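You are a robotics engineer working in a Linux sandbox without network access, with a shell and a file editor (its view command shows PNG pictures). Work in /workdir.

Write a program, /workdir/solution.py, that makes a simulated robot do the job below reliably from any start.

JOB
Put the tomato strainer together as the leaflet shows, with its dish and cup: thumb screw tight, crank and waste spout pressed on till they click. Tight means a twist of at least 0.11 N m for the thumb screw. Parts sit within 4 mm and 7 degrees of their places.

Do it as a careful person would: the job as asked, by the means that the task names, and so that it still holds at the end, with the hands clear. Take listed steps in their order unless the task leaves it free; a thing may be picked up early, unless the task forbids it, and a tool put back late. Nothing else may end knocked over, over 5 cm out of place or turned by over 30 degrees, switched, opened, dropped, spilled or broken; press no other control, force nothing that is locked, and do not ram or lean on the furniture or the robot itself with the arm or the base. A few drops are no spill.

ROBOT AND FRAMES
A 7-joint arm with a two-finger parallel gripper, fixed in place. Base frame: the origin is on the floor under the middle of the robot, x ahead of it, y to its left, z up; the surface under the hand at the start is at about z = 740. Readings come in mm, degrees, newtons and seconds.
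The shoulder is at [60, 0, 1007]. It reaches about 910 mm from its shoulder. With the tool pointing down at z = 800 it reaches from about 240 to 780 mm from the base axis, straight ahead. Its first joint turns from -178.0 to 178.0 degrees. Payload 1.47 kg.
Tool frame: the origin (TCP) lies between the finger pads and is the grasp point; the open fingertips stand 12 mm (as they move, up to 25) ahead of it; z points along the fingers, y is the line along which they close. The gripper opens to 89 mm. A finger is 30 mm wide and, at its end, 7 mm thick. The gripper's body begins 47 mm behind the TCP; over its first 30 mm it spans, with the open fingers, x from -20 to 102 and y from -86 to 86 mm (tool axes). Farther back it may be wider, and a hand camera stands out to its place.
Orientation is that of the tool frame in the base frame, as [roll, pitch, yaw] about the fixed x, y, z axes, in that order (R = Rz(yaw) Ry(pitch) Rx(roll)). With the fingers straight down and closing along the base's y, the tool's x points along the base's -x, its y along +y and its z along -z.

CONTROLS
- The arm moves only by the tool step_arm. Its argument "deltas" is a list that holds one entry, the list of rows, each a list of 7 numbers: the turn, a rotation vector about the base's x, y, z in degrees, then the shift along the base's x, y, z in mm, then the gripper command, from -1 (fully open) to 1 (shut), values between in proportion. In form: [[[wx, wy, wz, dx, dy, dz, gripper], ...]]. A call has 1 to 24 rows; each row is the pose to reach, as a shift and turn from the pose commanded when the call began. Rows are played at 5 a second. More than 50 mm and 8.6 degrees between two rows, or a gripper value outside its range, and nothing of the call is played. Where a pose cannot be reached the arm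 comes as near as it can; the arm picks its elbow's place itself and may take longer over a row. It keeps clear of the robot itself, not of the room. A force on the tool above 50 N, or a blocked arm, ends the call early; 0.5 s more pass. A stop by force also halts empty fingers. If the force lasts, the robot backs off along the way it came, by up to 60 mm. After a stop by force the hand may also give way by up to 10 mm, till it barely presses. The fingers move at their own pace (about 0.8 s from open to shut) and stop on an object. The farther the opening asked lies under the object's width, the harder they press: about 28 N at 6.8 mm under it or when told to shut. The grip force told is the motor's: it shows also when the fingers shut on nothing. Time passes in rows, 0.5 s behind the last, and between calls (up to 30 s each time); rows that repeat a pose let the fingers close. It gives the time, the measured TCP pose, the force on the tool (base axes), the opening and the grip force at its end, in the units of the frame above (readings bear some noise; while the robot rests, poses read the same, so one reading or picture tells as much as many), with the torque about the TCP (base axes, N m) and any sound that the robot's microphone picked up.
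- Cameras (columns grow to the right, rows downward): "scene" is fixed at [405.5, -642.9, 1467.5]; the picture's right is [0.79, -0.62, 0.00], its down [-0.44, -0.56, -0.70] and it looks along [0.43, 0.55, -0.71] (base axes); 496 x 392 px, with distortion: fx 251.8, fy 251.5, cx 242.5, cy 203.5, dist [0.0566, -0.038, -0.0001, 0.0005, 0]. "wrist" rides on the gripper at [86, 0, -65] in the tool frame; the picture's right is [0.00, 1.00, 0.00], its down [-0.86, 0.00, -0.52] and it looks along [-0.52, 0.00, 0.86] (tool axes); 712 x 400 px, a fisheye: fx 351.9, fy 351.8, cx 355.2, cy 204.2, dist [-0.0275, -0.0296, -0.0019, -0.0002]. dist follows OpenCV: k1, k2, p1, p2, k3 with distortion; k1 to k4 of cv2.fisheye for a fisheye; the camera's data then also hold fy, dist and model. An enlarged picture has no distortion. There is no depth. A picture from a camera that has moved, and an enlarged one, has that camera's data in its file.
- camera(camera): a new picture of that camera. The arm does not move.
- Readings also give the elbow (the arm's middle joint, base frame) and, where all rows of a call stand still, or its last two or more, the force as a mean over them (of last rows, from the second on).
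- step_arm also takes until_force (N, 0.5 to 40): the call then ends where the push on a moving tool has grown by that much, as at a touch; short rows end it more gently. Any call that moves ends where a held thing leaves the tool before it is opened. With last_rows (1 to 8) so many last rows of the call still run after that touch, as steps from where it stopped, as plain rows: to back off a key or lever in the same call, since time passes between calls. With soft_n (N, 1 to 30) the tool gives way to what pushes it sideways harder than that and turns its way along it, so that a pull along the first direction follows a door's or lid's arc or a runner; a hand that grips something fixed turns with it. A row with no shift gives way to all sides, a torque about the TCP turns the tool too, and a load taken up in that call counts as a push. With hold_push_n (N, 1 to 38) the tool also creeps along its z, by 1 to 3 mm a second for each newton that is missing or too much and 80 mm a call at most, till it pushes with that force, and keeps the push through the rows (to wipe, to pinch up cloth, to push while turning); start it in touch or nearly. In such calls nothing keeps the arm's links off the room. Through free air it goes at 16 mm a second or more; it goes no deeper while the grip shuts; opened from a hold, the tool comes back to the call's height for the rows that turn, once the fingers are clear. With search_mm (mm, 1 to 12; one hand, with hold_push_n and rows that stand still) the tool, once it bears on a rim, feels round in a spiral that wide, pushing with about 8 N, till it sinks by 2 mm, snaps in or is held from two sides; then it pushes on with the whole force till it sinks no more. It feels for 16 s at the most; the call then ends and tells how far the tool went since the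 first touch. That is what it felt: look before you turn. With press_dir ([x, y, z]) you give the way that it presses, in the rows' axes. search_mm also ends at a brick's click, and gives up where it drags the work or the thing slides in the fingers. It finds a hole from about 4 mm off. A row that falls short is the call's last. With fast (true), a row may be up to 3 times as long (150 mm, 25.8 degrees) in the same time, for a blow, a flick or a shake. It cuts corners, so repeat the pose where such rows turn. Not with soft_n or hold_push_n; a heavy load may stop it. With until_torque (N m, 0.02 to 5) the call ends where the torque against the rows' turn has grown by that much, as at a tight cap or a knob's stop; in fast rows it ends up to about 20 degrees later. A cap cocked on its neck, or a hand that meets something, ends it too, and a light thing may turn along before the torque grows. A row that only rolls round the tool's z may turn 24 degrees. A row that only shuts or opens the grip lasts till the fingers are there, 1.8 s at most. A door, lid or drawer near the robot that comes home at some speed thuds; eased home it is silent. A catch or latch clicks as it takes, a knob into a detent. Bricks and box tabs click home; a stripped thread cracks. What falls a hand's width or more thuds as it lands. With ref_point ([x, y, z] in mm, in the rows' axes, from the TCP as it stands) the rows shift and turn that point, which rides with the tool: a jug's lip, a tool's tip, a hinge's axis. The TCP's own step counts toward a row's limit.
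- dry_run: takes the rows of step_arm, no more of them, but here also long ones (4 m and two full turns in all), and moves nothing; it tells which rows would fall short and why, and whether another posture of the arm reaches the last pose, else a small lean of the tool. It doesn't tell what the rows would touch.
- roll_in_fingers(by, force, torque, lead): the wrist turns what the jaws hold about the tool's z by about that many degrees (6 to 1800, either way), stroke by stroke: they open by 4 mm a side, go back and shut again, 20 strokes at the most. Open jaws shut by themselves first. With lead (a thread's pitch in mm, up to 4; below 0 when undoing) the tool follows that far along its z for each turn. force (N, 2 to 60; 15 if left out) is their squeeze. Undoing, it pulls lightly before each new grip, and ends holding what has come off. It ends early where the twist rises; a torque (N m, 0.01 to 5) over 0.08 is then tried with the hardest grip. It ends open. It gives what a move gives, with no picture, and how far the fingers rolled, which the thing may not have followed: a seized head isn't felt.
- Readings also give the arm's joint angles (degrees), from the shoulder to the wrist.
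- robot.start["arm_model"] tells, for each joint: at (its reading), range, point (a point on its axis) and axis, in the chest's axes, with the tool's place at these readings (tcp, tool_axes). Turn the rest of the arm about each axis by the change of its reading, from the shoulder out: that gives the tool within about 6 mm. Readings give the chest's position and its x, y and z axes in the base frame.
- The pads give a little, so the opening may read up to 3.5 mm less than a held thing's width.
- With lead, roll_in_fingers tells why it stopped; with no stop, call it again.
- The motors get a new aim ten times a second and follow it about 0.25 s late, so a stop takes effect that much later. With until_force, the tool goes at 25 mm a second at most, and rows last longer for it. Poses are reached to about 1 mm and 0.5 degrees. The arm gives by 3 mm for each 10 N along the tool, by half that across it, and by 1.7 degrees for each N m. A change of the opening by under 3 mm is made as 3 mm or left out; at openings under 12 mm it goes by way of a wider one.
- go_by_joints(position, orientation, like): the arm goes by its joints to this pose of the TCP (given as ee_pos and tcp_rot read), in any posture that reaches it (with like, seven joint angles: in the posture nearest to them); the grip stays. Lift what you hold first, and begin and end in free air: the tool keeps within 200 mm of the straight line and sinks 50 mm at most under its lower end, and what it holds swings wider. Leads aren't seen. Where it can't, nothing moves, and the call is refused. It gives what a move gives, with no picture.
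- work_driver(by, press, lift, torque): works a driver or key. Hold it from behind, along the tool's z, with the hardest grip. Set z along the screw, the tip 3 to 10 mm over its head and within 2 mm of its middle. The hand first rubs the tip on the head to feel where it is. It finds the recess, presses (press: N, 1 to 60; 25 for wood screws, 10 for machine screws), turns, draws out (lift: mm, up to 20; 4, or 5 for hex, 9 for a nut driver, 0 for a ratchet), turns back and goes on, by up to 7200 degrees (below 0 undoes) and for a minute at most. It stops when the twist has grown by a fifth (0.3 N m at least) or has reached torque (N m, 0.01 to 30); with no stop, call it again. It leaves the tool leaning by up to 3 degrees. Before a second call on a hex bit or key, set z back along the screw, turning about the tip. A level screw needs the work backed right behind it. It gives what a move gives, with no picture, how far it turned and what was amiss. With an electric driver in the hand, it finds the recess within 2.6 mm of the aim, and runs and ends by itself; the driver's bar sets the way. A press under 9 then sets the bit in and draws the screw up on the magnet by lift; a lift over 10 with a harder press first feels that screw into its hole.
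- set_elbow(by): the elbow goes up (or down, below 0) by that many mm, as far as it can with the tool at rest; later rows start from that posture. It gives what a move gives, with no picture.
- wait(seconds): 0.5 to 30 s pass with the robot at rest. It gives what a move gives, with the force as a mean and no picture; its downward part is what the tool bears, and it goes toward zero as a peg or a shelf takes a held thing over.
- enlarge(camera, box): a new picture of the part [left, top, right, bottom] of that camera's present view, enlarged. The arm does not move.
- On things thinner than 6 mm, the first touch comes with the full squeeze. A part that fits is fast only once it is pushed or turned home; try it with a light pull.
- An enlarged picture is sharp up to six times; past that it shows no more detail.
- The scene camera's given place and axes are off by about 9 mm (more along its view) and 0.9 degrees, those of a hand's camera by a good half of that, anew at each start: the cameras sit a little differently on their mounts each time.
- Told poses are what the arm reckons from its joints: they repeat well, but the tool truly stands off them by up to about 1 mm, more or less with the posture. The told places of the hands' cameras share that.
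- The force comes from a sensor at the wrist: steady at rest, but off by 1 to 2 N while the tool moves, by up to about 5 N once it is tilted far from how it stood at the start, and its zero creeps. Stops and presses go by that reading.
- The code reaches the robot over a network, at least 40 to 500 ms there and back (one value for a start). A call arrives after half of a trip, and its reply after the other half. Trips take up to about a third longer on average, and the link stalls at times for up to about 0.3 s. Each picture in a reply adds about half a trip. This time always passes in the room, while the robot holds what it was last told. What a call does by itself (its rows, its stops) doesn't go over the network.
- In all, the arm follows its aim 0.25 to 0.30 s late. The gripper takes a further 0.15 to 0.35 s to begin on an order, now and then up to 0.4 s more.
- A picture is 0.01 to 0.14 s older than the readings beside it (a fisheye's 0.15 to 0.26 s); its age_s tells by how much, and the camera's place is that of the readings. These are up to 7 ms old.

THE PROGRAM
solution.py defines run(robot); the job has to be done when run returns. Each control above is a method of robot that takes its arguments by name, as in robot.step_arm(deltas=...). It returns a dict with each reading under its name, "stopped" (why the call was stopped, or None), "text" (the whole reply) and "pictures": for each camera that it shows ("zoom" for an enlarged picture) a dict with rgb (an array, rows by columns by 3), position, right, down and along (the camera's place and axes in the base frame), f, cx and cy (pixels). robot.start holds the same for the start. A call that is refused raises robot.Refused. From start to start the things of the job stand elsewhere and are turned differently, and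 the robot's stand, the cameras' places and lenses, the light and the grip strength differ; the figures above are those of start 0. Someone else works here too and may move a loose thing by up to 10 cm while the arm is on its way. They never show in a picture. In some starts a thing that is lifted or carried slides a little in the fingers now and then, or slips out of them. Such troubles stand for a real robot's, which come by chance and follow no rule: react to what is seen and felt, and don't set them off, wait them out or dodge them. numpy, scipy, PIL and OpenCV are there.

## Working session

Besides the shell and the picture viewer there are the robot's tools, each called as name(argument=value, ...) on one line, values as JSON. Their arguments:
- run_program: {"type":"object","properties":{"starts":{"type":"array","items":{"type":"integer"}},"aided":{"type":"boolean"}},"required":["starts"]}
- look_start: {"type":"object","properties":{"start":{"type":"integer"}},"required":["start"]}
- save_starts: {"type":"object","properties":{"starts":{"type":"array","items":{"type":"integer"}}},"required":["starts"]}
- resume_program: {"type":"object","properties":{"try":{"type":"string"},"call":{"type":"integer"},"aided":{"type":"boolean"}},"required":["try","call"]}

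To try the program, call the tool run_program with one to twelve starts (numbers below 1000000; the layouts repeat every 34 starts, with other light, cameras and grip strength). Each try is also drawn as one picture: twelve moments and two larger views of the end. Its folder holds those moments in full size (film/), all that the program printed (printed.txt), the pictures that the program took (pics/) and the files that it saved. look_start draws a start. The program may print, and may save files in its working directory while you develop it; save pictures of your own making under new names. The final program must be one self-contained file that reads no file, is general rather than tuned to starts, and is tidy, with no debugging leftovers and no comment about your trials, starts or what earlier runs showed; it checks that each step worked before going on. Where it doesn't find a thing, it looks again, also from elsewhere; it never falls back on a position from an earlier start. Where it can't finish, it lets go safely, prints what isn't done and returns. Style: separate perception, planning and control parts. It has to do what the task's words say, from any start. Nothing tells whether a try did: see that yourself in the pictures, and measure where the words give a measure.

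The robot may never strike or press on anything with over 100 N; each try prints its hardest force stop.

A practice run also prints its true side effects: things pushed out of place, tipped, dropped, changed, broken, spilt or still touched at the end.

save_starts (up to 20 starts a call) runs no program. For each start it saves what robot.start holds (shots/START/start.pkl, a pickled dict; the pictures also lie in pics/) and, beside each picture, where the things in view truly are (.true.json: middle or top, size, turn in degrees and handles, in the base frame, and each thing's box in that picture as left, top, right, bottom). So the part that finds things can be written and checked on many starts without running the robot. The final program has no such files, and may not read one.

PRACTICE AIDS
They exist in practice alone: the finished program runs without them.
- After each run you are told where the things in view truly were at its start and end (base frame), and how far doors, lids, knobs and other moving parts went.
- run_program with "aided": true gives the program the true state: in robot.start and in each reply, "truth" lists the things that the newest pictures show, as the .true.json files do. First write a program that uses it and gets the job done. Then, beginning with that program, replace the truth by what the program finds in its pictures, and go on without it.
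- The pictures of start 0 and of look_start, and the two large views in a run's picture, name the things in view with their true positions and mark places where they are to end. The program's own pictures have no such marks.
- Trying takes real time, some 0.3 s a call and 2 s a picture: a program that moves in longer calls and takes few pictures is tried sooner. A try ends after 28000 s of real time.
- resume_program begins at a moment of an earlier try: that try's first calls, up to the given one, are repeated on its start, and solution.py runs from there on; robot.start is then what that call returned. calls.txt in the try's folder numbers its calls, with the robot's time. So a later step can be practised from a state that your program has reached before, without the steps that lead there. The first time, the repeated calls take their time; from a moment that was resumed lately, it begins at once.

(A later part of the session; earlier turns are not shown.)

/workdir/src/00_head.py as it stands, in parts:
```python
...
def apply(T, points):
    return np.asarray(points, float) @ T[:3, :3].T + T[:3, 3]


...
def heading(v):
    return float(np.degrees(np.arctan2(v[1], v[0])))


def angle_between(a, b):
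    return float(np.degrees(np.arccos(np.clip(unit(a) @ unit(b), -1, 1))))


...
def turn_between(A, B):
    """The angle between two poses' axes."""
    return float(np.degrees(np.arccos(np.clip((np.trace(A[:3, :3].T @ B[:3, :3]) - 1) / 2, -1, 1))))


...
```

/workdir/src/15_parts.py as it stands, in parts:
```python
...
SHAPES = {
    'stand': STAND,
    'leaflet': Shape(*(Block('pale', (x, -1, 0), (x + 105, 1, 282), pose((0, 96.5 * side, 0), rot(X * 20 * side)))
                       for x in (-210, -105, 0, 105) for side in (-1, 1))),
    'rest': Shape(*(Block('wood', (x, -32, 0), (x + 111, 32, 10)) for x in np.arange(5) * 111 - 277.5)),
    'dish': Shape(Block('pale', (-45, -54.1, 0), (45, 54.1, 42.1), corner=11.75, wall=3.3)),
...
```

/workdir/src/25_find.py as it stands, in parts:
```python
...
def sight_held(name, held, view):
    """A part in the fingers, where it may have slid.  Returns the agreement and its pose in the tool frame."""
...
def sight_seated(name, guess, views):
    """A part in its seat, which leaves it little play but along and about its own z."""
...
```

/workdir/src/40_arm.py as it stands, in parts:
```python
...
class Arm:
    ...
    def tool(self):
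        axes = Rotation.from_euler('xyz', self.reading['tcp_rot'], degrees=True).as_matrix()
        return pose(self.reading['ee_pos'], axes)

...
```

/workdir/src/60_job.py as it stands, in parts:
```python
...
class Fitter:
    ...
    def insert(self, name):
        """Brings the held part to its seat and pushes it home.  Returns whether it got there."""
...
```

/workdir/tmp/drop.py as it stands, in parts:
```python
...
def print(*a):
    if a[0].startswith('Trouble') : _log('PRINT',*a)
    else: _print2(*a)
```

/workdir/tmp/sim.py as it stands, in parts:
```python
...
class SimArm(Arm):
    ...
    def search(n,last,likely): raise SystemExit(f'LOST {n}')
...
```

```bash
cd /workdir && cat src/25_find.py
```

```text
# =============================================================================
# Perception: finding things by their colours and outlines
# =============================================================================

COLOURS = ('table', 'wood', 'orange', 'yellow', 'blue', 'black', 'pale', 'hidden')
WOOD, HIDDEN = COLOURS.index('wood'), COLOURS.index('hidden')

# What a pixel of a colour (column) counts where a thing's colour (row) should be seen.
CREDIT = np.array([[0, 0, 0, 0, 0, 0, 0, 0],
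                   [-1, 1, 0, 0, 0, 0, 0, 0],
                   [-1, -0.3, 1, -0.3, -0.5, -0.3, -0.5, 0],
                   [-1, -0.3, 0.5, 1, -0.5, -0.3, -0.5, 0],
                   [-1, -0.7, -0.5, -0.5, 1, 0.3, -0.3, 0],
                   [-1, -0.7, -0.5, -0.5, 0, 1, 0, 0],
                   [-1, -0.7, -0.5, -0.5, -0.5, 0.5, 1, 0]])


def table_tone(views):
    """The logarithm of the table's green, by which colours are told in any light."""
    pixels = np.log(np.vstack([cv2.blur(view.rgb, (3, 3))[::4, ::4].reshape(-1, 3) for view in views]) + 4.0)
    green = (pixels[:, 0] - pixels[:, 1] < -0.1) & (pixels[:, 2] - pixels[:, 1] < -0.03)
    return np.median(pixels[green] if green.any() else pixels, axis=0)


def colour_map(view, tone, hand):
    """Each pixel's colour.  The hand and the room round the table count as hidden."""
    light = np.log(cv2.GaussianBlur(view.rgb.astype(np.float32), (0, 0), 0.8) + 4) - tone
    red, blue, bright = light[..., 0] - light[..., 1], light[..., 2] - light[..., 1], light[..., 1]
    rules = {'yellow': (blue < -0.5) & (red < 0.75), 'orange': red > 0.7, 'blue': blue - red > 0.25,
             'wood': (red > 0.25) & (red - blue > 0.33), 'table': (red + blue < 0.2) & (np.abs(bright + 0.1) < 0.6),
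             'black': bright < -0.35}
    colours = np.select(list(rules.values()), [COLOURS.index(c) for c in rules], COLOURS.index('pale')).astype(np.uint8)
    hidden = (colours == COLOURS.index('black')) & (grown(drawing(hand, view.tool, view), 18) > 0)
    table = cv2.findNonZero(cv2.erode(np.uint8(colours == 0), np.ones((7, 7))))
    if table is not None and view.fisheye is not None:
        room = cv2.fillConvexPoly(np.ones_like(colours), cv2.convexHull(table), 0)
        hidden |= (room > 0) & ((colours != COLOURS.index('orange')) | (bright < -1))
    colours[hidden] = HIDDEN
    return colours


def table_outline(views):
    """The corners of as much of the table top as the views show."""
    points = []
    for view in views:
        _, labels, stats, _ = cv2.connectedComponentsWithStats(cv2.erode(np.uint8(view.colours == 0), np.ones((9, 9))))
        if len(stats) > 1:
            points.append(view.at_height(np.argwhere(labels == 1 + stats[1:, 4].argmax())[::20, ::-1], TABLE))
    points = np.vstack(points)[:, :2]
    return cv2.convexHull(np.float32(points[np.linalg.norm(points, axis=1) < 1300]))


def grown(mask, pixels):
    return cv2.dilate(mask, np.ones((2 * pixels + 1, 2 * pixels + 1), np.uint8))


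def paint(shape, T, pixels, size):
    """A picture of a shape's colours (0: none), given where its points fall."""
    canvas = np.zeros(size[::-1], np.uint8)
    corners = np.split(np.int32(np.clip(pixels, -2000, 3000) * 8), np.cumsum([len(lump) for _, lump in shape.lumps]))
    for i in np.argsort(shape.lump_centres @ T[2, :3]):
        cv2.fillConvexPoly(canvas, cv2.convexHull(corners[i]), COLOURS.index(shape.lumps[i][0]), shift=3)
    return canvas


def drawing(shape, T, view):
    return paint(shape, T, view.project(apply(T, shape.points)), view.size)


class Search:
    """Looks for one thing in some views; what the other known things account for is left out."""

    def __init__(self, name, views, known):
        self.shape, self.views, self.colour = SHAPES[name], views, COLOURS.index(MARKS[name][0])
        self.mark = np.array(MARKS[name][1], float)
        self.maps = []
        for view in views:
            colours = view.colours.copy()
            for other, T in known.items():
                if other != name:
                    drawn = grown(drawing(SHAPES[other], T, view), 7 if other == 'leaflet' else 2)
                    taken = drawn > 0 if other == 'leaflet' else CREDIT[drawn, colours] > 0
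                    colours[taken & ((colours != WOOD) | (self.colour == WOOD) | (other == 'leaflet'))] = HIDDEN
            self.maps.append(colours)

    def score(self, T):
        """Near 1 where the outline at T fills a patch of the right colours in all views."""
        credit = area = 0.0
        for view, colours in zip(self.views, self.maps):
            pixels = view.project(apply(T, self.shape.points))
            band = int(np.clip(0.15 * self.shape.radius * view.scale_at(T[:3, 3]), 3, 12))
            low = np.maximum(pixels.min(0) - band, 0).astype(int)
            high = np.minimum(pixels.max(0) + band + 2, view.size).astype(int)
            if np.any(high - low < 2):
                continue
            drawn, seen = paint(self.shape, T, pixels - low, high - low), colours[low[1]:high[1], low[0]:high[0]]
            around = (grown(np.uint8(drawn == self.colour), band) > 0) & (drawn == 0)
            credit += CREDIT[drawn, seen].sum() - np.sum(around & (seen == self.colour))
            area += np.sum((drawn > 0) * np.where(seen == HIDDEN, 0.15, 1.0))
        return credit / (area + 40)

    def seeds(self, height):
        """Where the middles of patches of the thing's colour would lie at that height."""
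        found = []
        for view, colours in zip(self.views, self.maps):
            patch = cv2.morphologyEx(np.uint8(colours == self.colour), cv2.MORPH_CLOSE, np.ones((3, 3)))
            for erosion in (3, 9, 21):
                _, _, stats, middles = cv2.connectedComponentsWithStats(cv2.erode(patch, np.ones((erosion,) * 2)))
                for stat, middle in zip(stats[1:], middles[1:]):
                    point = view.at_height(middle, height)[0]
                    span = (max(stat[2:4]) + erosion) / view.scale_at(point)
                    if (0.3 < span / self.shape.radius < 4 and norm(point[:2]) < 1150
                            and all(norm(point - other) > 0.25 * self.shape.radius for other in found)):
                        found.append(point)
        return found

    def climb(self, T, free=False):
        """Slides and turns the thing as long as its score grows; if free, also lifts and tilts it."""
        score, step = self.score(T), 0.15 * self.shape.radius
        while step > 0.7:
            turn = np.degrees(step / self.shape.radius)
            tries = [shifted(T, sign * step * axis) for axis in ((X, Y, Z) if free else (X, Y)) for sign in (1, -1)]
            tries += [turned(T, sign * turn * axis, apply(T, self.mark))
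                      for axis in ((X, Y, Z) if free else (Z,)) for sign in (1, -1)]
            scores = [self.score(t) for t in tries]
            if max(scores) > score + 1e-3:
                T, score = tries[int(np.argmax(scores))], max(scores)
            else:
                step /= 2
        return score, T

    def candidates(self, ways, possible=lambda point: True):
        """Scores and poses, the best first.  ways: poses whose place on the table and turn about z are open."""
        tries = []
        for way in ways:
            yaws = (0,) if self.shape.round and abs(way[2, 2]) > 0.99 else range(0, 360, 30)
            for seed in filter(possible, self.seeds(apply(way, self.mark)[2])):
                poses = (turned(way, Z * yaw, (0, 0, 0)) for yaw in yaws)
                poses = (shifted(T, seed - apply(T, self.mark)) for T in poses)
                tries += best_first((self.score(T), T) for T in poses)[:2]
        return best_first(self.climb(T) for _, T in best_first(tries)[:4 + len(ways)])

    def guesses_round(self, rough, ways):
        """The likeliest pose near a rough one for each way to lie, and some that are lifted or tilted."""
        centre = apply(rough, self.shape.centre)
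        found = [self.candidates([way], lambda point: norm((point - centre)[:2]) < self.shape.radius + 25) for way in ways]
        guesses = [rough] + [some[0][1] for some in found if some]
        freed = [T for _, T in best_first(self.climb(T, free=True) for T in guesses)[:2]]
        return guesses + freed + self.tumbled(freed[0])

    def tumbled(self, T):
        """The likeliest poses at any tilt that have the thing's mark where T has it, or higher."""
        mark = apply(T, self.mark)
        spins = [rot(Z * spin) @ rot(X * flip) for spin in range(0, 360, 20) for flip in (0, 180)]
        turns = [*(T[:3, :3] @ spins), *Rotation.random(250, 0).as_matrix()]
        poses = (pose(mark + Z * lift - R @ self.mark, R) for R in turns for lift in (0, 18, 40))
        rough = self.distinct(best_first((self.score(P), P) for P in poses), 12)
        return self.distinct(best_first(self.climb(P, free=True) for P in rough), 5)

    def distinct(self, scored, count):
        """The first few of some scored poses that are turned differently."""
        picked = []
        for _, T in scored:
            turns = [angle_between(T[:3, 2], P[:3, 2]) if self.shape.round else turn_between(T, P) for P in picked]
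            if len(picked) < count and min(turns, default=180) > 18:
                picked.append(T)
        return picked


def best_first(scored):
    return sorted(scored, key=itemgetter(0), reverse=True)


# =============================================================================
# Perception: where a part is exactly
# =============================================================================

class Squeezed(Shape):
    """A soft thing, narrowed along a direction of the base frame."""

    def __init__(self, shape, direction, share):
        super().__init__(*shape.solids)
        self.direction, self.share = direction, share

    def edges(self, T, eye, spacing):
        points, tangents = super().edges(T, eye, spacing)
        return points - (1 - self.share) * np.outer((points - T[:3, 3]) @ self.direction, self.direction), tangents


def sight(shape, guesses, views, spread, axes, enough):
    """Fits from each guess, narrowly and then widely, till one agrees well enough.  Returns the best agreement and pose."""
    best = 0.0, guesses[0]
    for guess, reaches in product(guesses, ((1.5, 1, 0.7, 0.5), (7, 3.5, 1.7, 0.8, 0.5))):
        T = fit_pose(shape, guess, views, spread, pose(apply(guess, shape.centre), axes), reaches)
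        best = max(best, (agreement(shape, T, views), T), key=itemgetter(0))
        if best[0] > enough:
            break
    return best


def lookalikes(name, T):
    """Poses whose outlines can't be told from T's from afar."""
    if name == 'auger':
        return [T @ pose(axes=rot(Z * spin)) for spin in range(0, 360, 60)]
    if name in ('spout', 'bushing'):
        return [T, turned(T, T[:3, 0] * 180, apply(T, SHAPES[name].centre))]
    return [T]


def level_axes(T):
    return axes_from(Z, T[:3, 2] if abs(T[2, 2]) < 0.9 else X)


def sight_lying(name, guess, views):
    """A part that rests on something, at the guess's height and tilt."""
    spread = (10, 10, 1.8, 0.9, 0.9, 10) if name == 'hopper' else (10, 10, 0.6, 30 if name == 'auger' else 0.5, 0.5, 10)
    return sight(SHAPES[name], lookalikes(name, guess), views, spread, level_axes(guess), enough=1)


def polished(fit, attempt, enough):
    """Tries for a better fit near the last one as long as that helps."""
    for _ in range(5):
        before = fit[0]
        if before < enough:
            fit = best_first([fit, attempt(fit[1])])[0]
        if fit[0] < before + 0.015:
            break
    return fit


def sight_anyhow(name, guesses, views):
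    """A part that may lie in any way."""
    shape, spread = SHAPES[name], (10, 10, 8, 30 if name == 'auger' else 10, 10, 10)

    def attempt(T):
        axes, centre = level_axes(T), apply(T, shape.centre)
        nudged = [T] + [shifted(T, side * step) for step in (*axes.T * 6, T[:3, 2] * 14) for side in (1, -1)]
        nudged += [turned(T, side * 9 * axis, centre) for axis in axes.T[1:] for side in (1, -1)]
        return sight(shape, nudged, views, spread, axes, enough=0.8)

    best = 0.0, guesses[0]
    for fit in best_first(sight_lying(name, T, views) for T in guesses)[:4]:
        if best[0] < 0.75:
            best = best_first([best, polished(fit, attempt, 0.8)])[0]
    return best


def sight_held(name, held, view):
    """A part in the fingers, where it may have slid.  Returns the agreement and its pose in the tool frame."""
    tool, shapes = view.tool, [SHAPES[name]]
    if name == 'bushing':
        shapes = [Squeezed(SHAPES[name], tool[:3, 1], share) for share in (0.92, 0.94, 0.96, 0.98)]
    spread = (4, 0.5, 4, 8 if name == 'auger' else 2, 7, 2)

    def best_of(T, pitches, shifts):
        guesses = [tool @ turned(pose((x, 0, z)), Y * pitch, (0, 0, 14)) @ inverse(tool) @ T
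                   for pitch, x, z in product(pitches, shifts, shifts)]
        fits = [sight(shape, guesses, [view], spread, tool[:3, :3], enough=1) for shape in shapes]
        return max(fits, key=lambda fit: fit[0] - 0.03 * min(norm((fit[1] - T)[:3, 3]), 5))

    fit = best_of(tool @ held, (0,), (0,))
    if fit[0] < 0.65 or not is_near(fit[1], tool @ held, 2, 2.5):
        fit = best_first([(fit[0] + 0.01, fit[1]), best_of(tool @ held, (0, 7, -7, 14, -14), (0, 5, -5))])[0]
        if fit[0] < 0.65:
            fit = best_first([fit, best_of(tool @ held, (23, -23, 35, -35, 50, -50), (0, 6, -6))])[0]
        fit = polished(fit, lambda T: best_of(T, (0, 3.5, -3.5), (0, 2.5, -2.5)), enough=1)
    return fit[0], inverse(tool) @ fit[1]


def sight_seated(name, guess, views):
    """A part in its seat, which leaves it little play but along and about its own z."""
    sideways = 3 if name in ('dish', 'cup', 'plunger') else 1.2
    guesses = [guess @ pose((0, 0, along)) for along in (0, 4, -4, 9, -9)]
    if name == 'crank':
        guesses = [guess @ pose(axes=rot(Z * spin)) for spin in (0, 8, -8, 18, -18, 35, -35, 60, -60, 90, -90)]
    spread = (12, 12, 3, 2, 2, 12) if name == 'crank' else (sideways, sideways, 4, 2, 2, 12)
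    return sight(SHAPES[name], guesses, views, spread, guess[:3, :3], enough=0.85)
```

```bash
cd /workdir/tmp && cat > /tmp/t1.py <<'EOF'
import sys; sys.path.insert(0,'/workdir/tmp')
from d1 import *
sh=SHAPES['dish']
for a,b,ta,tb in held:
    q0,h0=sight_held('dish',a[0],a[1][0]); q1,h1=sight_held('dish',h0,b[1][0])
    print(np.round(np.r_[q0,q1,(h1-a[0])[:3,3],turn_between(h1,a[0]),apply(a[1][0].tool@h0,sh.centre)-ta,apply(b[1][0].tool@h1,sh.centre)-tb],2))
for (g,v,_),t in seated:
    r=sight_seated('dish',g,v); print('seated',round(r[0],2),np.round(apply(r[1],sh.centre)-t,2),t,round(angle_between(r[1][:3,2],Z),2), round(heading(r[1][:3,0]),1))
EOF
OMP_NUM_THREADS=1 python3 /tmp/t1.py
```

```text
[ 0.96  0.91 -0.96 -0.01  0.16  0.46 -0.87 -0.01 -0.26  0.17 -0.5  -0.8 ]
[ 0.73  0.66  0.29 -0.46  0.69  1.28  0.16 -0.59 -0.21  2.29 -0.52  4.03]
[ 0.86  0.88 -0.83  0.21  0.61  0.51 -0.06 -0.39 -0.41 -0.02  0.19 -0.63]
[ 0.8   0.85 -1.04  0.56  0.24  0.14  0.72  0.   -0.54  0.5   0.1  -0.54]
[ 0.82  0.89 -1.05 -0.5   0.24  0.15  0.2   0.1   0.03 -0.03 -0.08 -0.26]
[ 0.82  0.9  -1.11  0.39  0.11  0.32 -0.32  0.31 -0.43 -0.3  -1.01 -1.4 ]
[ 0.82  0.86 -0.82 -0.44  0.46  0.32 -0.64 -0.8   0.01  0.25 -1.68 -0.29]
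[ 0.8   0.88 -0.88  0.34  0.47  0.4  -0.33  0.18 -0.5   0.04 -0.4  -0.46]
[ 0.84  0.87 -0.51  0.35  0.34  0.4   0.46 -0.13 -0.44  0.31 -0.25 -1.  ]
[ 0.88  0.87 -1.09  0.48  0.66  0.47 -1.01  0.34 -0.65 -0.4  -0.92 -0.4 ]
[ 0.76  0.79 -0.87  0.06 -0.09  0.6   0.41 -0.11  0.36  0.17 -0.34  0.19]
[ 0.83  0.9  -0.93  0.41  0.95  0.33  0.69  0.26 -0.67  0.23 -0.27 -0.19]
[ 0.82  0.89 -0.78 -0.64  0.01  0.32 -0.33 -1.35 -0.04  0.21 -0.8  -0.24]
[ 0.85  0.83 -0.98  0.49  0.47  0.45  0.06  0.18 -0.19  0.53  0.22 -0.88]
seated 0.96 [ 0.03  0.19 -0.21] [670.  46. 775.] 0.18 90.2
seated 0.95 [ 0.46 -0.37 -0.24] [570. 195. 775.] 0.23 90.3
seated 0.96 [ 0.97 -0.05  0.23] [569. -55. 775.] 0.38 -90.0
seated 0.94 [ 0.37 -0.62 -0.23] [570.  95. 775.] 0.58 90.0
seated 0.99 [-0.44 -0.41 -0.35] [571.  46. 775.] 0.46 -89.7
seated 0.96 [ 0.43 -0.73 -0.87] [570.  95. 775.] 0.51 -90.3
seated 0.96 [ 0.01 -1.5   0.16] [621. 146. 775.] 0.34 -89.5
seated 0.91 [ 0.49 -0.1  -0.45] [620. 145. 775.] 1.07 -90.5
seated 0.89 [ 0.91 -0.86 -0.23] [570.  96. 775.] 1.25 89.0
seated 0.93 [-0.37 -1.58 -0.25] [520.  95. 775.] 0.27 -90.3
seated 0.98 [-0.36 -0.41 -0.2 ] [571. -55. 775.] 0.51 -90.4
seated 0.97 [-0.11 -0.72 -0.39] [570.  45. 775.] 0.5 -89.5
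seated 0.93 [ 0.58 -0.78 -0.22] [570.  95. 778.] 3.47 -91.2
```

```bash
cd /workdir && cat tmp/devlog.py; grep -h "seated" runs/040_start9/log.txt | head -20
```

```text
# ---------------------------------------------------------------- dev logging
import pickle as _pk, time as _tm, traceback as _tb, os as _os
np.set_printoptions(precision=1, suppress=True, linewidth=200)
RESUME = globals().get('RESUME'); STOP_AFTER = globals().get('STOP_AFTER'); ONLY = globals().get('ONLY')
_NM={'pulp dish':'dish','skins cup':'cup','strainer auger':'auger','strainer screen':'screen','shaft bushing':'bushing','strainer hopper':'hopper','strainer plunger':'plunger','thumb screw':'screw','strainer crank':'crank','waste spout':'spout','drying rest':'rest','peg block':'block'}
class _D: calls=0; clock=0.0; truth={}; n=0; job=None; t0=_tm.process_time()
def _six(T): return np.r_[T[:3,3],rotvec(T[:3,:3])]
def _desc(T):
    if T is None: return 'None'
    l,f=lean_and_facing(T); return f'{T[:3,3].round()} lean {norm(l):.0f}>{heading(T[:3,2]):.0f} face {f:.0f}'
_LOG=open('log.txt','w'); _print=print
def _log(*a): _print(f'[{_D.calls} {_D.clock:.0f}s]',*a,file=_LOG,flush=True)
def print(*a):
    _log('PRINT',*a)
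    if 'is in its place' not in a[0]: _print(a[0][:60] if 'Traceback' not in a[0] else a[0][-400:])
class _Robot:
    def __init__(s,r): s.r=r; s.start=r.start; s.Refused=r.Refused
    def __getattr__(s,name):
        def call(**k):
            try: rep=getattr(s.r,name)(**k)
            except s.r.Refused as e:
                _log('REFUSED',name,str(e)[:60],np.array(k.get('position',[])).round(),np.array(k.get('like',[])).round(),'from',_D.job.arm.tool[:3,3].round(),_D.job.arm.joints.round()); raise
            _D.calls+=1; _D.clock=rep.get('clock',_D.clock)
            h=[l for l in rep['text'].splitlines() if 'heard' in l]
            if rep.get('stopped') or h: _log('  ',name,str(rep.get('stopped')).replace('the force on the tool changed by as much as was asked; the commanded pose','force')[:(25 if 'as was asked;' in str(rep.get('stopped')) else 150)],h,'F',np.array(rep.get('ft_force',[0]*3)),'gap',rep.get('finger_gap'))
            tr=rep.get('truth') or []
            if rep.get('pictures'):
                for t in (tr.get('things',[]) if isinstance(tr,dict) else tr):
                    n=_NM.get(t['name'],t['name']); old=_D.truth.get(n); _D.truth[n]=t
                    if old and n!=getattr(_D,'cur',None) and norm(np.array(old['centre'])-t['centre'])>4: _log('   TRUTH moved',n,old['centre'],'->',t['centre'],t['yaw'],t['tilt'])
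            return rep
        return call
def _overlay(v,items,size=480):
    im=v.rgb[:,:,::-1].copy(); s=size/max(v.size); im=cv2.resize(im,None,fx=s,fy=s,interpolation=cv2.INTER_AREA)
    for sh,T in items:
        p,_=sh.edges(T,v.eye,7/v.scale_at(apply(T,sh.centre)))
        for c,pl in v.covers:
            if c is not sh and type(sh) is Shape or c is v.covers[0][0]: p=p[~c.hides(pl,p,v.eye)]
        u=v.project(p)
        for q in (u[v.holds(u)]+0.5)*s-0.5: cv2.circle(im,(int(q[0]*16),int(q[1]*16)),10,(255,0,255),-1,cv2.LINE_AA,4)
    return im
def _save(tag,v,items,size=480):
    cv2.imwrite(f'o{_D.calls:04d}_{tag}.jpg',_overlay(v,items,size),[cv2.IMWRITE_JPEG_QUALITY,88])
def _dump(tag,*x): _pk.dump(x,open(f'd{_D.calls:04d}_{tag}.pkl','wb'))
def _slim(v):
    import copy; w=copy.copy(v); w.__dict__={k:x for k,x in v.__dict__.items() if k not in('lab','colours','rgb','covers')}
    nm={id(s):n for n,s in SHAPES.items()}
    return dict(w.__dict__,png=cv2.imencode('.png',v.rgb)[1],gap=_D.job.arm.gap,covers=[(nm[id(c)],T) for c,T in v.covers[1:]])
def _err(n,T):
    t=_D.truth.get(n); return '' if not t else f"err {apply(T,SHAPES[n].centre)-t['centre']} (true {t['centre']} {t['yaw']}/{t['tilt']})"
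def _wrapf(name,post):
    f=globals()[name]
    def g(*a,**k):
        r=f(*a,**k); post(r,*a,**k); return r
    globals()[name]=g
def _wrapm(cls,name,pre=None,post=None):
    f=getattr(cls,name)
    def g(s,*a,**k):
        if pre: pre(s,*a,**k)
        r=f(s,*a,**k)
        if post: post(r,s,*a,**k)
        return r
    g.__name__=name; setattr(cls,name,g)
def _p_lying(r,n,guess,views,free=False):
    _log(f'   lying {n} q={r[0]:.2f} moved {(r[1]-guess)[:3,3]} {turn_between(r[1],guess):.0f}deg',_err(n,r[1])); _save('lying_'+n,views[0],[(SHAPES[n],r[1])]); _dump('lying_'+n,guess,[_slim(v) for v in views],r)
def _p_held(r,n,held,view):
    gap=_D.job.arm.gap
    _log(f'   held {n} q={r[0]:.2f} gap {gap} change {_six(r[1]@inverse(held))}',_err(n,view.tool@r[1])); _save('held_'+n,view,[(SHAPES[n],view.tool@r[1])]); _dump('held_'+n,held,[_slim(view)],r)
def _p_seated(r,n,guess,views):
    _log(f'   seated {n} q={r[0]:.2f} offsets {np.array(_D.job.fitter.offsets(n,r[1]))} in stand {_six(inverse(_D.job.room.places["stand"])@r[1])[:3]}',_err(n,r[1])); _save('seated_'+n,views[0],[(SHAPES[n],r[1])]); _dump('seated_'+n,guess,[_slim(v) for v in views],r)
def _p_any(r,n,guesses,views):
    _log(f'   anyhow {n} q={r[0]:.2f} z {r[1][:3,2].round(2).tolist()}',_err(n,r[1])); _dump('any_'+n,guesses,[_slim(v) for v in views],r)
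    for i,v in enumerate(views): _save(f'any{i}_'+n,v,[(SHAPES[n],r[1])])
_wrapf('sight_anyhow',_p_any); _wrapf('sight_lying',_p_lying); _wrapf('sight_held',_p_held); _wrapf('sight_seated',_p_seated)
def _p_cal(r,seen,mount,views):
    _log('   stand',_six(r[0]),'mount',_six(inverse(mount)@r[1]).round(2).tolist(),'agree',[round(float(agreement(STAND,r[0],[v])),2) for v in views])
    for i,v in enumerate(views): _save(f'cal{i}',v,[(STAND,r[0])])
_wrapf('fit_stand_and_mount',_p_cal)
def _p_spot(r,s,names,views):
    if 'screw' in names:
        _log('   table',s.room.table[:,0].min(0),s.room.table[:,0].max(0))
        _log('   spotted',' '.join(f"{n}:"+(f"{norm(s.room.centre(n)-_D.truth[n]['centre']):.0f}" if n in _D.truth else '?') if n in s.room.places else n+':NONE' for n in names))
        for i,v in enumerate(views): _save(f'survey{i}',v,[(SHAPES[n],T) for n,T in s.room.places.items()],712)
        _dump('survey',[_slim(v) for v in views],dict(s.room.places),dict(_D.truth))
_wrapm(Scout,'spot_all',post=_p_spot)
_wrapm(Scout,'stand_from_here',post=lambda r,s,near:_log('   stand from here',apply(r@inverse(s.room.places['stand']),near)-near))
_wrapm(Scout,'search',pre=lambda s,n,last,likely:_log(' search',n,last[:3,3],len(likely)))
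_wrapm(Scout,'confirm',post=lambda r,s,n,T,likely:_log('   confirm',n,T[:3,3],r))
def _p_route(r,s,manner,strain):
    start,goal=s.stations[:2]
    if r is None: _dump('noroute',s.room.places,s.room.load,s.room.table,start,s.joints,goal,s.opening,0); _log('   NO ROUTE',manner.__name__,strain,_desc(start),'->',_desc(goal),s.least.round())
    elif s.room.load: _log('   carry',manner.__name__,' > '.join(f"{apply(T@s.room.load[1],SHAPES[s.room.load[0]].centre).round()[:2]} h{s.height(T):.0f}" for T in [start]+[l[0][-1] for l in r]))
_wrapm(Router,'way',post=_p_route)
def _p_grasp(r,s,n,place,home,near=None,regrip=True):
    if regrip: _log(f'  grasp {n} cost {r[0]:.0f}',*((f'#{GRIPS[n].index(r[1][0])}',_desc(r[1][1])) if r[1] else ()))
_wrapm(Planner,'grasp',post=_p_grasp)
_wrapm(Planner,'laying',post=lambda r,s,n,*a:_log('  laying',n,_desc(r)))
_wrapm(Fitter,'take',post=lambda r,s,n:_log('  took',n,'gap',s.arm.gap,s.arm.reading['finger_force']))
def _p_push(r,s,n,tool,lead):
    _log('  push',n,r,f'short by {(s.arm.tool-tool)[:3,3]@s.way_out(n):.1f}',_desc(tool),'F',s.arm.force,'gap',s.arm.gap,'j',s.arm.joints.round())
_wrapm(Fitter,'push_home',post=_p_push)
_wrapm(Fitter,'tighten_screw',post=lambda r,s,n:_log('  tighten',r))
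_wrapm(Arm,'roll',post=lambda r,s,*a:_log('   roll',[l for l in s.reading['text'].splitlines() if 'roll' in l.lower()][:2],s.tool[:3,3]))
_wrapm(Fitter,'hang_crank',pre=lambda s,n:_log('  hang crank',f"{angle_between(s.room.places['crank'][:3,0],-Z):.1f}"),post=lambda r,s,n:_log('  hung',r,f"{angle_between(s.room.places['crank'][:3,0],-Z):.1f}"))
def _p_persist(s,action,n,**k):
    _D.cur=n; e=s.scout.eyes
    _log('STEP',action.__name__,n,f'cpu {_tm.process_time()-_D.t0:.0f}')
    _pk.dump(dict(lens=e.lens,mount=e.mount,told=e.told_mount,tone=e.tone,table=s.room.table,places=s.room.places,load=s.room.load,grip=GRIPS[s.room.load[0]].index(s.fitter.grip) if s.room.load else None,opening=s.arm.opening,done=s.done,calls=_D.calls,truth=_D.truth),open(f's{_D.calls:04d}_{n}.state','wb'))
    if STOP_AFTER and STOP_AFTER in s.done: raise SystemExit
_wrapm(Job,'persist',pre=_p_persist)
_Job_init=Job.__init__
def _init(s,robot):
    global SEATS
    d=_pk.load(open('/workdir/runs/'+RESUME,'rb')) if RESUME else None
    if d: robot.start=dict(robot.start,pictures={'wrist':d['lens']})
    _Job_init(s,robot); _D.job=s
    if d:
        e=s.scout.eyes; e.mount,e.told_mount,e.tone=d['mount'],d['told'],d['tone']; s.room.places=d['places']; s.room.table=d['table']; s.room.load=d['load']; s.fitter.grip=d.get('grip') is not None and GRIPS[d['load'][0]][d['grip']]; s.arm.opening=d['opening']; _D.calls=d['calls']; _D.truth=d['truth']
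        s.scout.survey=lambda:None; p=s.persist
        s.persist=lambda a,n,**k: True if n in d['done'] and n not in s.done else p(a,n,**k)
Job.__init__=_init
def _traced(name):
    f=getattr(Job,name)
    def g(s):
        try: return f(s)
        except Mishap: raise
        except Exception: print('Traceback '+_tb.format_exc()[-900:]); raise
    g.__name__=name; setattr(Job,name,g)
for _n in ('work','empty_hand','withdraw'): _traced(_n)
_run=run
def run(robot):
    try: _run(_Robot(robot))
    except SystemExit: _log('stopped for dev')
    except Exception: print('Traceback '+_tb.format_exc()[-900:])
    _log(f'END cpu {_tm.process_time()-_D.t0:.0f}')
def _p_follow(r,s,poses,**k):
    if not r and poses and not is_near(s.tool,poses[-1],4,3): _log('   SHORT',_desc(poses[-1]),'got',_desc(s.tool),s.joints.round(),s.reading['text'][:160].replace('\n',' '))
_wrapm(Arm,'follow',post=_p_follow)
def _p_swing(r,s,T,j):
    if not is_near(s.tool,T,4,3) or np.abs(s.joints-j).max()>25: _log('   SWING off',_desc(T),'got',_desc(s.tool),s.joints.round(),'wanted',j.round())
_wrapm(Arm,'swing',post=_p_swing)

_wrapm(Fitter,'level_spout',post=lambda r,s,n:_log('  levelled',r,apply(inverse(s.room.places['stand']),s.room.centre('spout'))-(174,0,104.8)))
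[53 94s]    seated dish q=0.86 offsets [1.7 1.7 3.1] in stand [126.4   0.2  15.7] err [ 0.4 -0.8 -1.1] (true [570.0, 95.0, 778.0] 89.0/4)
[76 131s]    seated cup q=0.98 offsets [-0.4  0.5  0.1] in stand [212.3  -0.4  13.6] err [-0.4 -0.7 -0.2] (true [570.0, 8.0, 780.0] 163.0/0)
[129 245s]    seated auger q=0.74 offsets [-0.5  1.1  0.3] in stand [-72.5   0.  104.2] err [ 0.5 -0.3 -0.2] (true [570.0, 179.0, 844.0] -180.0/90)
[131 247s]    seated dish q=0.82 offsets [2.2 1.5 2.8] in stand [126.2   0.1  16.3] err [ 0.3 -0.7 -0.6] (true [570.0, 95.0, 778.0] 89.0/4)
[135 253s]    seated cup q=0.84 offsets [-1.8  1.4  0.7] in stand [211.5   1.5  12.2] err [ 1.3 -0.2 -1.6] (true [570.0, 8.0, 780.0] 163.0/0)
[162 300s]    seated screen q=0.82 offsets [1.  0.2 2.3] in stand [ 51.   -0.1 105.2] err [-0.3 -0.4  0.2] (true [571.0, 114.0, 843.0] 80.0/92)
[190 351s]    seated screw q=0.90 offsets [-0.4  0.1  0.4] in stand [ 62.9  -0.1 134.4] err [ 0.1 -0.4 -0.4] (true [570.0, 157.0, 894.0] 165.0/0)
[207 535s]    seated screw q=0.87 offsets [-5.9  0.3  0.3] in stand [ 62.9  -0.4 128.9] err [-0.1 -0.4  0. ] (true [570.0, 157.0, 888.0] 169.0/0)
[281 661s]    seated bushing q=0.89 offsets [1.2 0.5 3.5] in stand [-32.2   0.2 105.3] err [0.5 0.3 0.7] (true [570.0, 262.0, 844.0] 4.0/93)
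[283 662s]    seated dish q=0.88 offsets [2.6 0.5 3.9] in stand [125.5   0.1  16.6] err [ 0.2  0.4 -0.3] (true [570.0, 95.0, 778.0] 89.0/4)
[285 664s]    seated cup q=0.95 offsets [-0.1  0.6  0. ] in stand [212.5  -0.3  13.9] err [-0.3 -0.9  0. ] (true [570.0, 8.0, 780.0] 163.0/0)
[310 713s]    seated crank q=0.98 offsets [0.4 1.5 0.1] in stand [-53.4  -0.2 103.3] err [-0.2 -0.  -0.5] (true [568.0, 309.0, 810.0] 0.0/90)
[322 735s]    seated crank q=0.88 offsets [0.5 0.8 0.5] in stand [-53.5  -0.4 104.1] err [ 0.  -0.1  0.1] (true [570.0, 309.0, 810.0] 10.0/90)
[329 744s]    seated screen q=0.82 offsets [1.3 0.1 0.8] in stand [ 51.3  -0.2 105. ] err [0.4 0.3 0.5] (true [570.0, 113.0, 844.0] 54.0/90)
[353 785s]    seated spout q=0.98 offsets [-0.3  1.6  0.8] in stand [148.7   0.6 102.5] err [-0.2 -0.1 -0. ] (true [571.0, 46.0, 842.0] 115.0/92)
[367 811s]    seated spout q=1.00 offsets [0.8 0.8 0.6] in stand [149.8  -0.  103.7] err [ 0.  -0.2 -0.2] (true [570.0, 45.0, 844.0] 142.0/90)
[390 848s]    seated hopper q=0.88 offsets [-1.4  0.1  0. ] in stand [  0.1  -0.1 138.4] err [ 0.2 -0.6 -0.5] (true [570.0, 220.0, 923.0] -171.0/0)
[442 944s]    seated plunger q=0.91 offsets [2.4 0.9 0.4] in stand [ -0.5   0.5 140.2] err [-0.1  0.5  3.6] (true [571.0, 220.0, 941.0] -62.0/0)
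[444 945s]    seated dish q=0.83 offsets [3.1 0.9 3.9] in stand [125.9   0.2  17.2] err [0.3 0.  0.3] (true [570.0, 95.0, 778.0] 89.0/4)
[448 951s]    seated dish q=0.91 offsets [2.3 1.1 3. ] in stand [125.8   0.4  16.3] err [ 0.1 -0.3 -0.6] (true [570.0, 95.0, 778.0] 89.0/4)
```

```bash
cd /workdir && python3 - <<'EOF'
import glob,re,numpy as np,collections
D=collections.defaultdict(list)
for f in sorted(glob.glob('runs/03[4-9]_start*/log.txt')+glob.glob('runs/040_start*/log.txt')):
    for l in open(f):
        m=re.search(r'seated (\w+) q=([\d.]+) offsets \[(.*?)\].*?(\(true.*)?$',l)
        if m and float(m.group(2))>0.47: D[m.group(1)].append([float(m.group(2))]+[float(x) for x in m.group(3).split()]+[f[5:-8],l[:12],m.group(4)])
for n,R in D.items():
    A=np.array([r[:4] for r in R]); print(n,len(A),'q min',A[:,0].min(),'out pct',np.percentile(A[:,1],[0,5,50,95,100]).round(1),'aside',np.percentile(A[:,2],[50,95,100]).round(1),'tilt',np.percentile(A[:,3],[50,95,100]).round(1))
for n in ('dish','cup','hopper','plunger'):
    for r in D[n]:
        if r[3]>2 or abs(r[1])>1.9 or r[2]>2.2: print(n,r)
EOF
```

```text
screen 60 q min 0.51 out pct [0.5 0.7 1.2 2.  6.4] aside [0.4 1.1 2.6] tilt [2.2 3.7 3.8]
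screw 30 q min 0.79 out pct [-6.7 -6.6 -3.2  0.1  0.2] aside [0.3 0.5 0.9] tilt [0.3 0.6 1.3]
bushing 21 q min 0.56 out pct [ 0.1  0.9  1.4 20.7 20.8] aside [0.7 1.7 1.9] tilt [3.6 3.9 3.9]
crank 27 q min 0.78 out pct [-1.7 -0.9  0.4  1.   1. ] aside [1.3 1.8 2. ] tilt [0.5 1.  1.1]
spout 35 q min 0.97 out pct [-0.3 -0.2  0.5  1.1  1.2] aside [1.3 2.4 3.1] tilt [0.7 1.5 1.6]
dish 36 q min 0.58 out pct [-3.4 -1.6 -0.4  2.4  3.1] aside [1.2 2.  2.3] tilt [0.8 3.3 3.9]
cup 34 q min 0.67 out pct [-2.5 -1.7 -0.2  0.6  0.7] aside [0.6 1.3 1.8] tilt [0.1 0.9 4.1]
auger 14 q min 0.63 out pct [-0.5 -0.5 -0.2 -0.1  0. ] aside [1.1 1.4 1.6] tilt [0.3 0.7 0.8]
hopper 16 q min 0.73 out pct [-2.3 -1.7 -1.  -0.7 -0.7] aside [0.4 0.8 0.8] tilt [0.1 0.3 0.3]
plunger 15 q min 0.85 out pct [-0.4 -0.2  0.9  2.6  3. ] aside [0.9 1.5 1.9] tilt [0.4 0.4 0.5]
dish [0.86, -3.4, 2.3, 1.7, '040_start12', '[363 861s]  ', '(true [570.0, 96.0, 775.0] -91.0/0)']
dish [0.58, 0.2, 2.0, 2.4, '040_start12', '[447 1017s] ', '(true [570.0, 96.0, 775.0] -91.0/0)']
dish [0.84, -2.4, 1.7, 1.4, '040_start50', '[123 207s]  ', '(true [570.0, 45.0, 775.0] 90.0/0)']
dish [0.86, 1.7, 1.7, 3.1, '040_start9', '[53 94s]    ', '(true [570.0, 95.0, 778.0] 89.0/4)']
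dish [0.82, 2.2, 1.5, 2.8, '040_start9', '[131 247s]  ', '(true [570.0, 95.0, 778.0] 89.0/4)']
dish [0.88, 2.6, 0.5, 3.9, '040_start9', '[283 662s]  ', '(true [570.0, 95.0, 778.0] 89.0/4)']
dish [0.83, 3.1, 0.9, 3.9, '040_start9', '[444 945s]  ', '(true [570.0, 95.0, 778.0] 89.0/4)']
dish [0.91, 2.3, 1.1, 3.0, '040_start9', '[448 951s]  ', '(true [570.0, 95.0, 778.0] 89.0/4)']
cup [0.67, -2.5, 1.8, 0.8, '037_start19', '[338 929s]  ', '(true [570.0, 8.0, 780.0] 158.0/0)']
cup [0.68, -1.4, 0.6, 4.1, '037_start8', '[74 123s]   ', '(true [620.0, 57.0, 780.0] 4.0/0)']
hopper [0.73, -2.3, 0.8, 0.3, '037_start19', '[331 917s]  ', '(true [570.0, 219.0, 923.0] -53.0/0)']
plunger [0.9, 2.2, 0.7, 0.2, '037_start0', '[414 938s]  ', '(true [670.0, 170.0, 941.0] 163.0/0)']
plunger [0.87, 3.0, 0.9, 0.4, '037_start13', '[362 831s]  ', '(true [569.0, 320.0, 941.0] -135.0/0)']
plunger [0.95, 2.1, 0.9, 0.3, '037_start14', '[344 748s]  ', '(true [570.0, 70.0, 941.0] 178.0/0)']
plunger [0.9, 2.5, 0.9, 0.4, '037_start5', '[393 1101s] ', '(true [620.0, 270.0, 941.0] 126.0/0)']
plunger [0.91, 2.4, 0.9, 0.4, '040_start9', '[442 944s]  ', '(true [571.0, 220.0, 941.0] -62.0/0)']
```

```bash
cd /workdir && grep -l "push crank False" runs/03[5-9]_start*/log.txt runs/040*/log.txt; for f in $(grep -l "push crank False" runs/03[5-9]_start*/log.txt runs/040*/log.txt); do echo == $f; grep -E "STEP|push|seated screen|seated screw|PRINT|tighten|DROP" $f | cut -c1-190 | sed -n 1,110p; done
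```

```text
runs/040_start47/log.txt
== runs/040_start47/log.txt
[27 38s] STEP fit dish cpu 11
[46 78s]   push dish False short by 4.9 [569. 153. 794.] lean 2>40 face -0 F [-0.2 -0.3  0.4] gap 2.8 j [  6.  25.  10. 115.  -5.  39.  20.]
[51 88s]   push dish False short by 5.0 [569. 153. 794.] lean 2>40 face -0 F [-0.6  0.2  0.3] gap 2.8 j [  7.  24.  10. 115.  -5.  39.  20.]
[56 96s]   push dish False short by 5.4 [571. 153. 794.] lean 2>38 face -0 F [-0.2  0.2  0. ] gap 2.8 j [  7.  25.  10. 115.  -5.  40.  20.]
[61 105s]   push dish False short by 4.7 [568. 153. 794.] lean 2>37 face -0 F [-0.1  0.  -0.1] gap 2.8 j [  7.  24.  10. 115.  -5.  39.  20.]
[66 114s]   push dish False short by 4.5 [569. 155. 794.] lean 2>36 face -0 F [-0.4  0.1  0.1] gap 2.8 j [  7.  24.  10. 115.  -5.  39.  20.]
[71 124s]   push dish False short by 2.2 [569. 152. 794.] lean 2>35 face -0 F [-0.5  0.   0.8] gap 2.8 j [  8.  25.   9. 115.  -5.  39.  20.]
[95 168s]   push dish False short by 2.6 [571. 153. 796.] lean 1>54 face -0 F [-0.3  0.6 -0.1] gap 2.8 j [  8.  25.   8. 114.  -3.  40.  19.]
[100 178s]   push dish True short by -0.4 [571. 153. 796.] lean 2>52 face -0 F [-0.1 -0.1  0. ] gap 2.8 j [  9.  25.   8. 114.  -4.  40.  19.]
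[104 182s] PRINT The dish is in its place.
[104 182s] STEP fit cup cpu 23
[123 212s]   push cup True short by -0.3 [570. 108. 805.] lean 1>-25 face 60 F [ 0.  -0.3  0.1] gap 55.2 j [ -1.  23.  14. 116.  -9.  41. -41.]
[127 216s] PRINT The cup is in its place.
[127 216s] STEP fit auger cpu 24
[149 264s]   push auger True short by -0.6 [570. 221. 857.] lean 2>151 face -90 F [-0.8 -7.8 -1.3] gap 30.4 j [ 15.  24.   9. 104.  -3.  53. 115.]
[153 268s] PRINT The auger is in its place.
[153 268s] STEP fit screen cpu 34
[165 286s] DROP screen at [483.  47. 856.] h91 out 167 aside 86
[167 289s] PRINT Trouble with the screen: the screen slipped out of the fingers.
[202 356s]   push screen True short by -0.3 [570. 208. 859.] lean 0>-89 face -90 F [-0.2 -8.3 -0.7] gap 38.0 j [ 30.  23.  -8. 106.   4.  52. 110.]
[206 360s]    seated screen q=0.81 offsets [1.1 0.4 2.5] in stand [ 51.1  -0.3 105.1] err [ 0.1 -0.3 -0.4] (true [570.0, 214.0, 843.0] 0.0/92)
[212 369s]    seated screen q=0.85 offsets [1.2 0.4 2.5] in stand [ 51.3  -0.5 105.6] err [-0.  -0.5  0.2] (true [570.0, 214.0, 843.0] 0.0/92)
[222 388s]   push screen True short by -0.2 [567. 208. 859.] lean 12>1 face -90 F [-0.8 -6.9  0.2] gap 37.6 j [ 31.  16.  -8. 119.  -4.  34. 117.]
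[230 400s]    seated screen q=0.84 offsets [1.  0.2 2.3] in stand [ 51.   -0.1 105.5] err [-0.1 -0.3  0.5] (true [571.0, 214.0, 843.0] 0.0/92)
[230 400s] PRINT The screen is in its place.
[230 400s] STEP keep dish cpu 49
[232 402s] STEP keep cup cpu 50
[234 404s] STEP fit screw cpu 50
[234 404s] PRINT Trouble with the screw: the plunger keeps the hand from the screw.
[234 404s] STEP clear_away plunger cpu 50
[244 427s] DROP plunger at [476. 592. 843.] h39 out -99 aside 288
[246 430s] PRINT Trouble with the plunger: the plunger slipped out of the fingers.
[300 560s]   tighten False
[322 598s]   push screw True short by -0.4 [578. 242. 907.] lean 75>119 face -61 F [-0.9 -0.9  4. ] gap 24.8 j [-16.  53.  27.  78.  45.  92.  53.]
[326 602s]    seated screw q=0.92 offsets [0.2 0.4 0.1] in stand [ 63.3   0.1 135. ] err [ 0.2 -0.6 -0.1] (true [570.0, 257.0, 894.0] -2.0/0)
[345 784s]    seated screw q=0.90 offsets [-6.5  0.3  0.2] in stand [ 62.8   0.2 128.3] err [ 0.2 -0.  -0.8] (true [570.0, 257.0, 888.0] 0.0/0)
[345 784s]   tighten True
[345 784s] PRINT The screw is in its place.
[345 784s] STEP keep dish cpu 98
[347 786s] STEP keep cup cpu 99
[349 787s] STEP fit bushing cpu 99
[369 821s]   push bushing True short by -0.1 [570. 378. 865.] lean 0>81 face 90 F [ 3.9  6.2 -2.7] gap 32.0 j [ 36.  37.   1.  82.  -0.  60. -53.]
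[373 826s] PRINT The bushing is in its place.
[373 826s] STEP fit crank cpu 100
[382 841s] PRINT Trouble with the crank: the fingers missed the crank.
[519 1196s]   push crank False short by -1.9 [601. 394. 869.] lean 15>0 face 180 F [ 9.1 23.5 -6.6] gap 7.2 j [  42.   34.   -5.   90.   -8.   42. -136.]
[529 1213s]   push crank False short by -1.9 [601. 394. 869.] lean 15>1 face 180 F [ 9.9 25.1 -5.7] gap 7.2 j [  41.   34.   -4.   90.   -9.   43. -136.]
[539 1230s]   push crank False short by -1.6 [602. 394. 869.] lean 15>2 face 180 F [ 8.9 23.1 -6.2] gap 7.2 j [  41.   34.   -4.   90.   -8.   42. -136.]
[549 1247s]   push crank False short by -1.8 [599. 394. 869.] lean 15>2 face 180 F [ 8.  22.7 -4.4] gap 7.2 j [  42.   34.   -5.   90.   -8.   42. -137.]
[559 1264s]   push crank False short by -1.7 [601. 394. 868.] lean 15>2 face 180 F [ 8.7 22.5 -4.8] gap 7.2 j [  42.   34.   -4.   90.   -9.   43. -136.]
[569 1280s]   push crank False short by -1.6 [601. 394. 870.] lean 15>2 face 180 F [ 8.4 23.4 -6.3] gap 7.2 j [  42.   34.   -5.   90.   -8.   42. -137.]
[572 1290s] PRINT Trouble with the crank: the arm was stopped on its way: stopped in row 3: the arm was blocked; the commanded pose is now the measured one.
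[589 1318s]   push crank False short by -3.6 [608. 394. 885.] lean 0>-137 face 180 F [ 6.9 21.5 -2. ] gap 7.6 j [  33.   44.    3.   66.   -2.   69. -144.]
[599 1335s]   push crank False short by -4.2 [608. 394. 886.] lean 0>-128 face 180 F [ 6.5 21.5 -2.7] gap 8.0 j [  34.   44.    2.   66.   -0.   68. -144.]
[609 1352s]   push crank False short by -3.9 [609. 394. 886.] lean 1>-109 face 180 F [ 5.1 19.6 -1.1] gap 8.0 j [  34.   45.    3.   66.   -1.   69. -144.]
[619 1368s]   push crank False short by -4.7 [606. 394. 886.] lean 1>-85 face 180 F [ 4.9 18.8 -1. ] gap 8.4 j [  35.   44.    1.   66.   -0.   69. -144.]
[629 1385s]   push crank False short by -4.3 [607. 395. 884.] lean 1>-121 face 180 F [ 5.4 19.6 -0.5] gap 8.4 j [  34.   45.    2.   64.   -1.   70. -144.]
[639 1402s]   push crank False short by -4.7 [607. 395. 887.] lean 1>-98 face 180 F [ 4.7 18.6 -0.8] gap 8.4 j [  34.   44.    3.   66.   -2.   69. -143.]
[648 1423s] STEP keep screen cpu 287
[652 1430s]    seated screen q=0.46 offsets [6.8 1.3 2.8] in stand [ 56.8   0.9 106.4] err [ 0.7 25.9  5.8] (true [570.0, 182.0, 838.0] -1.0/94)
[655 1434s]    seated screen q=0.51 offsets [6.4 2.6 3.8] in stand [ 56.4   2.3 107. ] err [ 2.2 26.4  5.3] (true [570.0, 182.0, 838.0] -1.0/94)
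[660 1442s] PRINT Trouble with the screen: the screen is not where it was.
[683 1490s]   push screen True short by 0.1 [570. 208. 859.] lean 0>90 face -90 F [-2.9 -9.3 -0.6] gap 36.9 j [ 28.  22.  -6. 106.   3.  52. 110.]
[687 1495s]    seated screen q=0.80 offsets [1.7 1.  3.3] in stand [ 51.7   0.5 104.8] err [ 0.5  0.  -0.3] (true [570.0, 213.0, 842.0] -1.0/93)
[694 1505s]    seated screen q=0.82 offsets [2.  0.7 3.3] in stand [ 52.    0.4 105.1] err [ 0.4 -0.2 -0.1] (true [570.0, 213.0, 842.0] -1.0/93)
[705 1524s]   push screen True short by -0.3 [567. 207. 859.] lean 12>-0 face -91 F [-1.2 -5.6 -0.4] gap 36.9 j [ 24.  16.  -1. 119.  -8.  35. 121.]
[713 1536s]    seated screen q=0.88 offsets [0.6 0.4 1.9] in stand [ 50.6   0.3 105.6] err [0.3 0.1 0.7] (true [570.0, 214.0, 843.0] -1.0/92)
[713 1536s] STEP keep bushing cpu 302
[733 1569s]   push bushing True short by 1.0 [570. 376. 863.] lean 1>90 face 90 F [3.  7.6 0.1] gap 31.6 j [ 33.  36.   4.  83.  -2.  59. -53.]
[760 1614s]   push crank True short by -1.5 [591. 394. 879.] lean 16>0 face -0 F [ 3.5  7.1 -1.9] gap 6.8 j [ 63.  36. -30.  91.   9.  44.  35.]
[765 1629s] STEP hang_crank crank cpu 307
[776 1650s] PRINT The crank is in its place.
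[776 1650s] STEP fit spout cpu 308
[782 1658s]    seated screen q=0.86 offsets [1.5 0.3 0.9] in stand [ 51.5   0.2 105.3] err [0.2 0.2 0.5] (true [570.0, 213.0, 844.0] 0.0/91)
[801 1688s]   push spout True short by -0.4 [570. 144. 860.] lean 1>90 face -90 F [-1.1 -4.7 -1. ] gap 36.0 j [  8.  19.   8. 112.  -2.  50. 107.]
[805 1692s] STEP level_spout spout cpu 310
[836 1758s] PRINT The spout is in its place.
[836 1758s] STEP fit hopper cpu 312
[841 1767s] PRINT Trouble with the hopper: the hopper is not where it was.
[876 1838s]   push hopper True short by -1.0 [591. 370. 977.] lean 50>-28 face -31 F [0.3 0.9 2.3] gap 6.4 j [ 84.  34. -46.  94. -32.  50.  96.]
[880 1843s] PRINT The hopper is in its place.
[880 1843s] STEP fit plunger cpu 334
[901 1885s]   push plunger True short by 0.1 [555. 312. 999.] lean 60>29 face 28 F [0.5 0.4 0.5] gap 31.2 j [  4.   7.  37. 139.  28. -27. -22.]
[905 1889s] PRINT The plunger is in its place.
[909 1895s] PRINT The strainer is put together.
```

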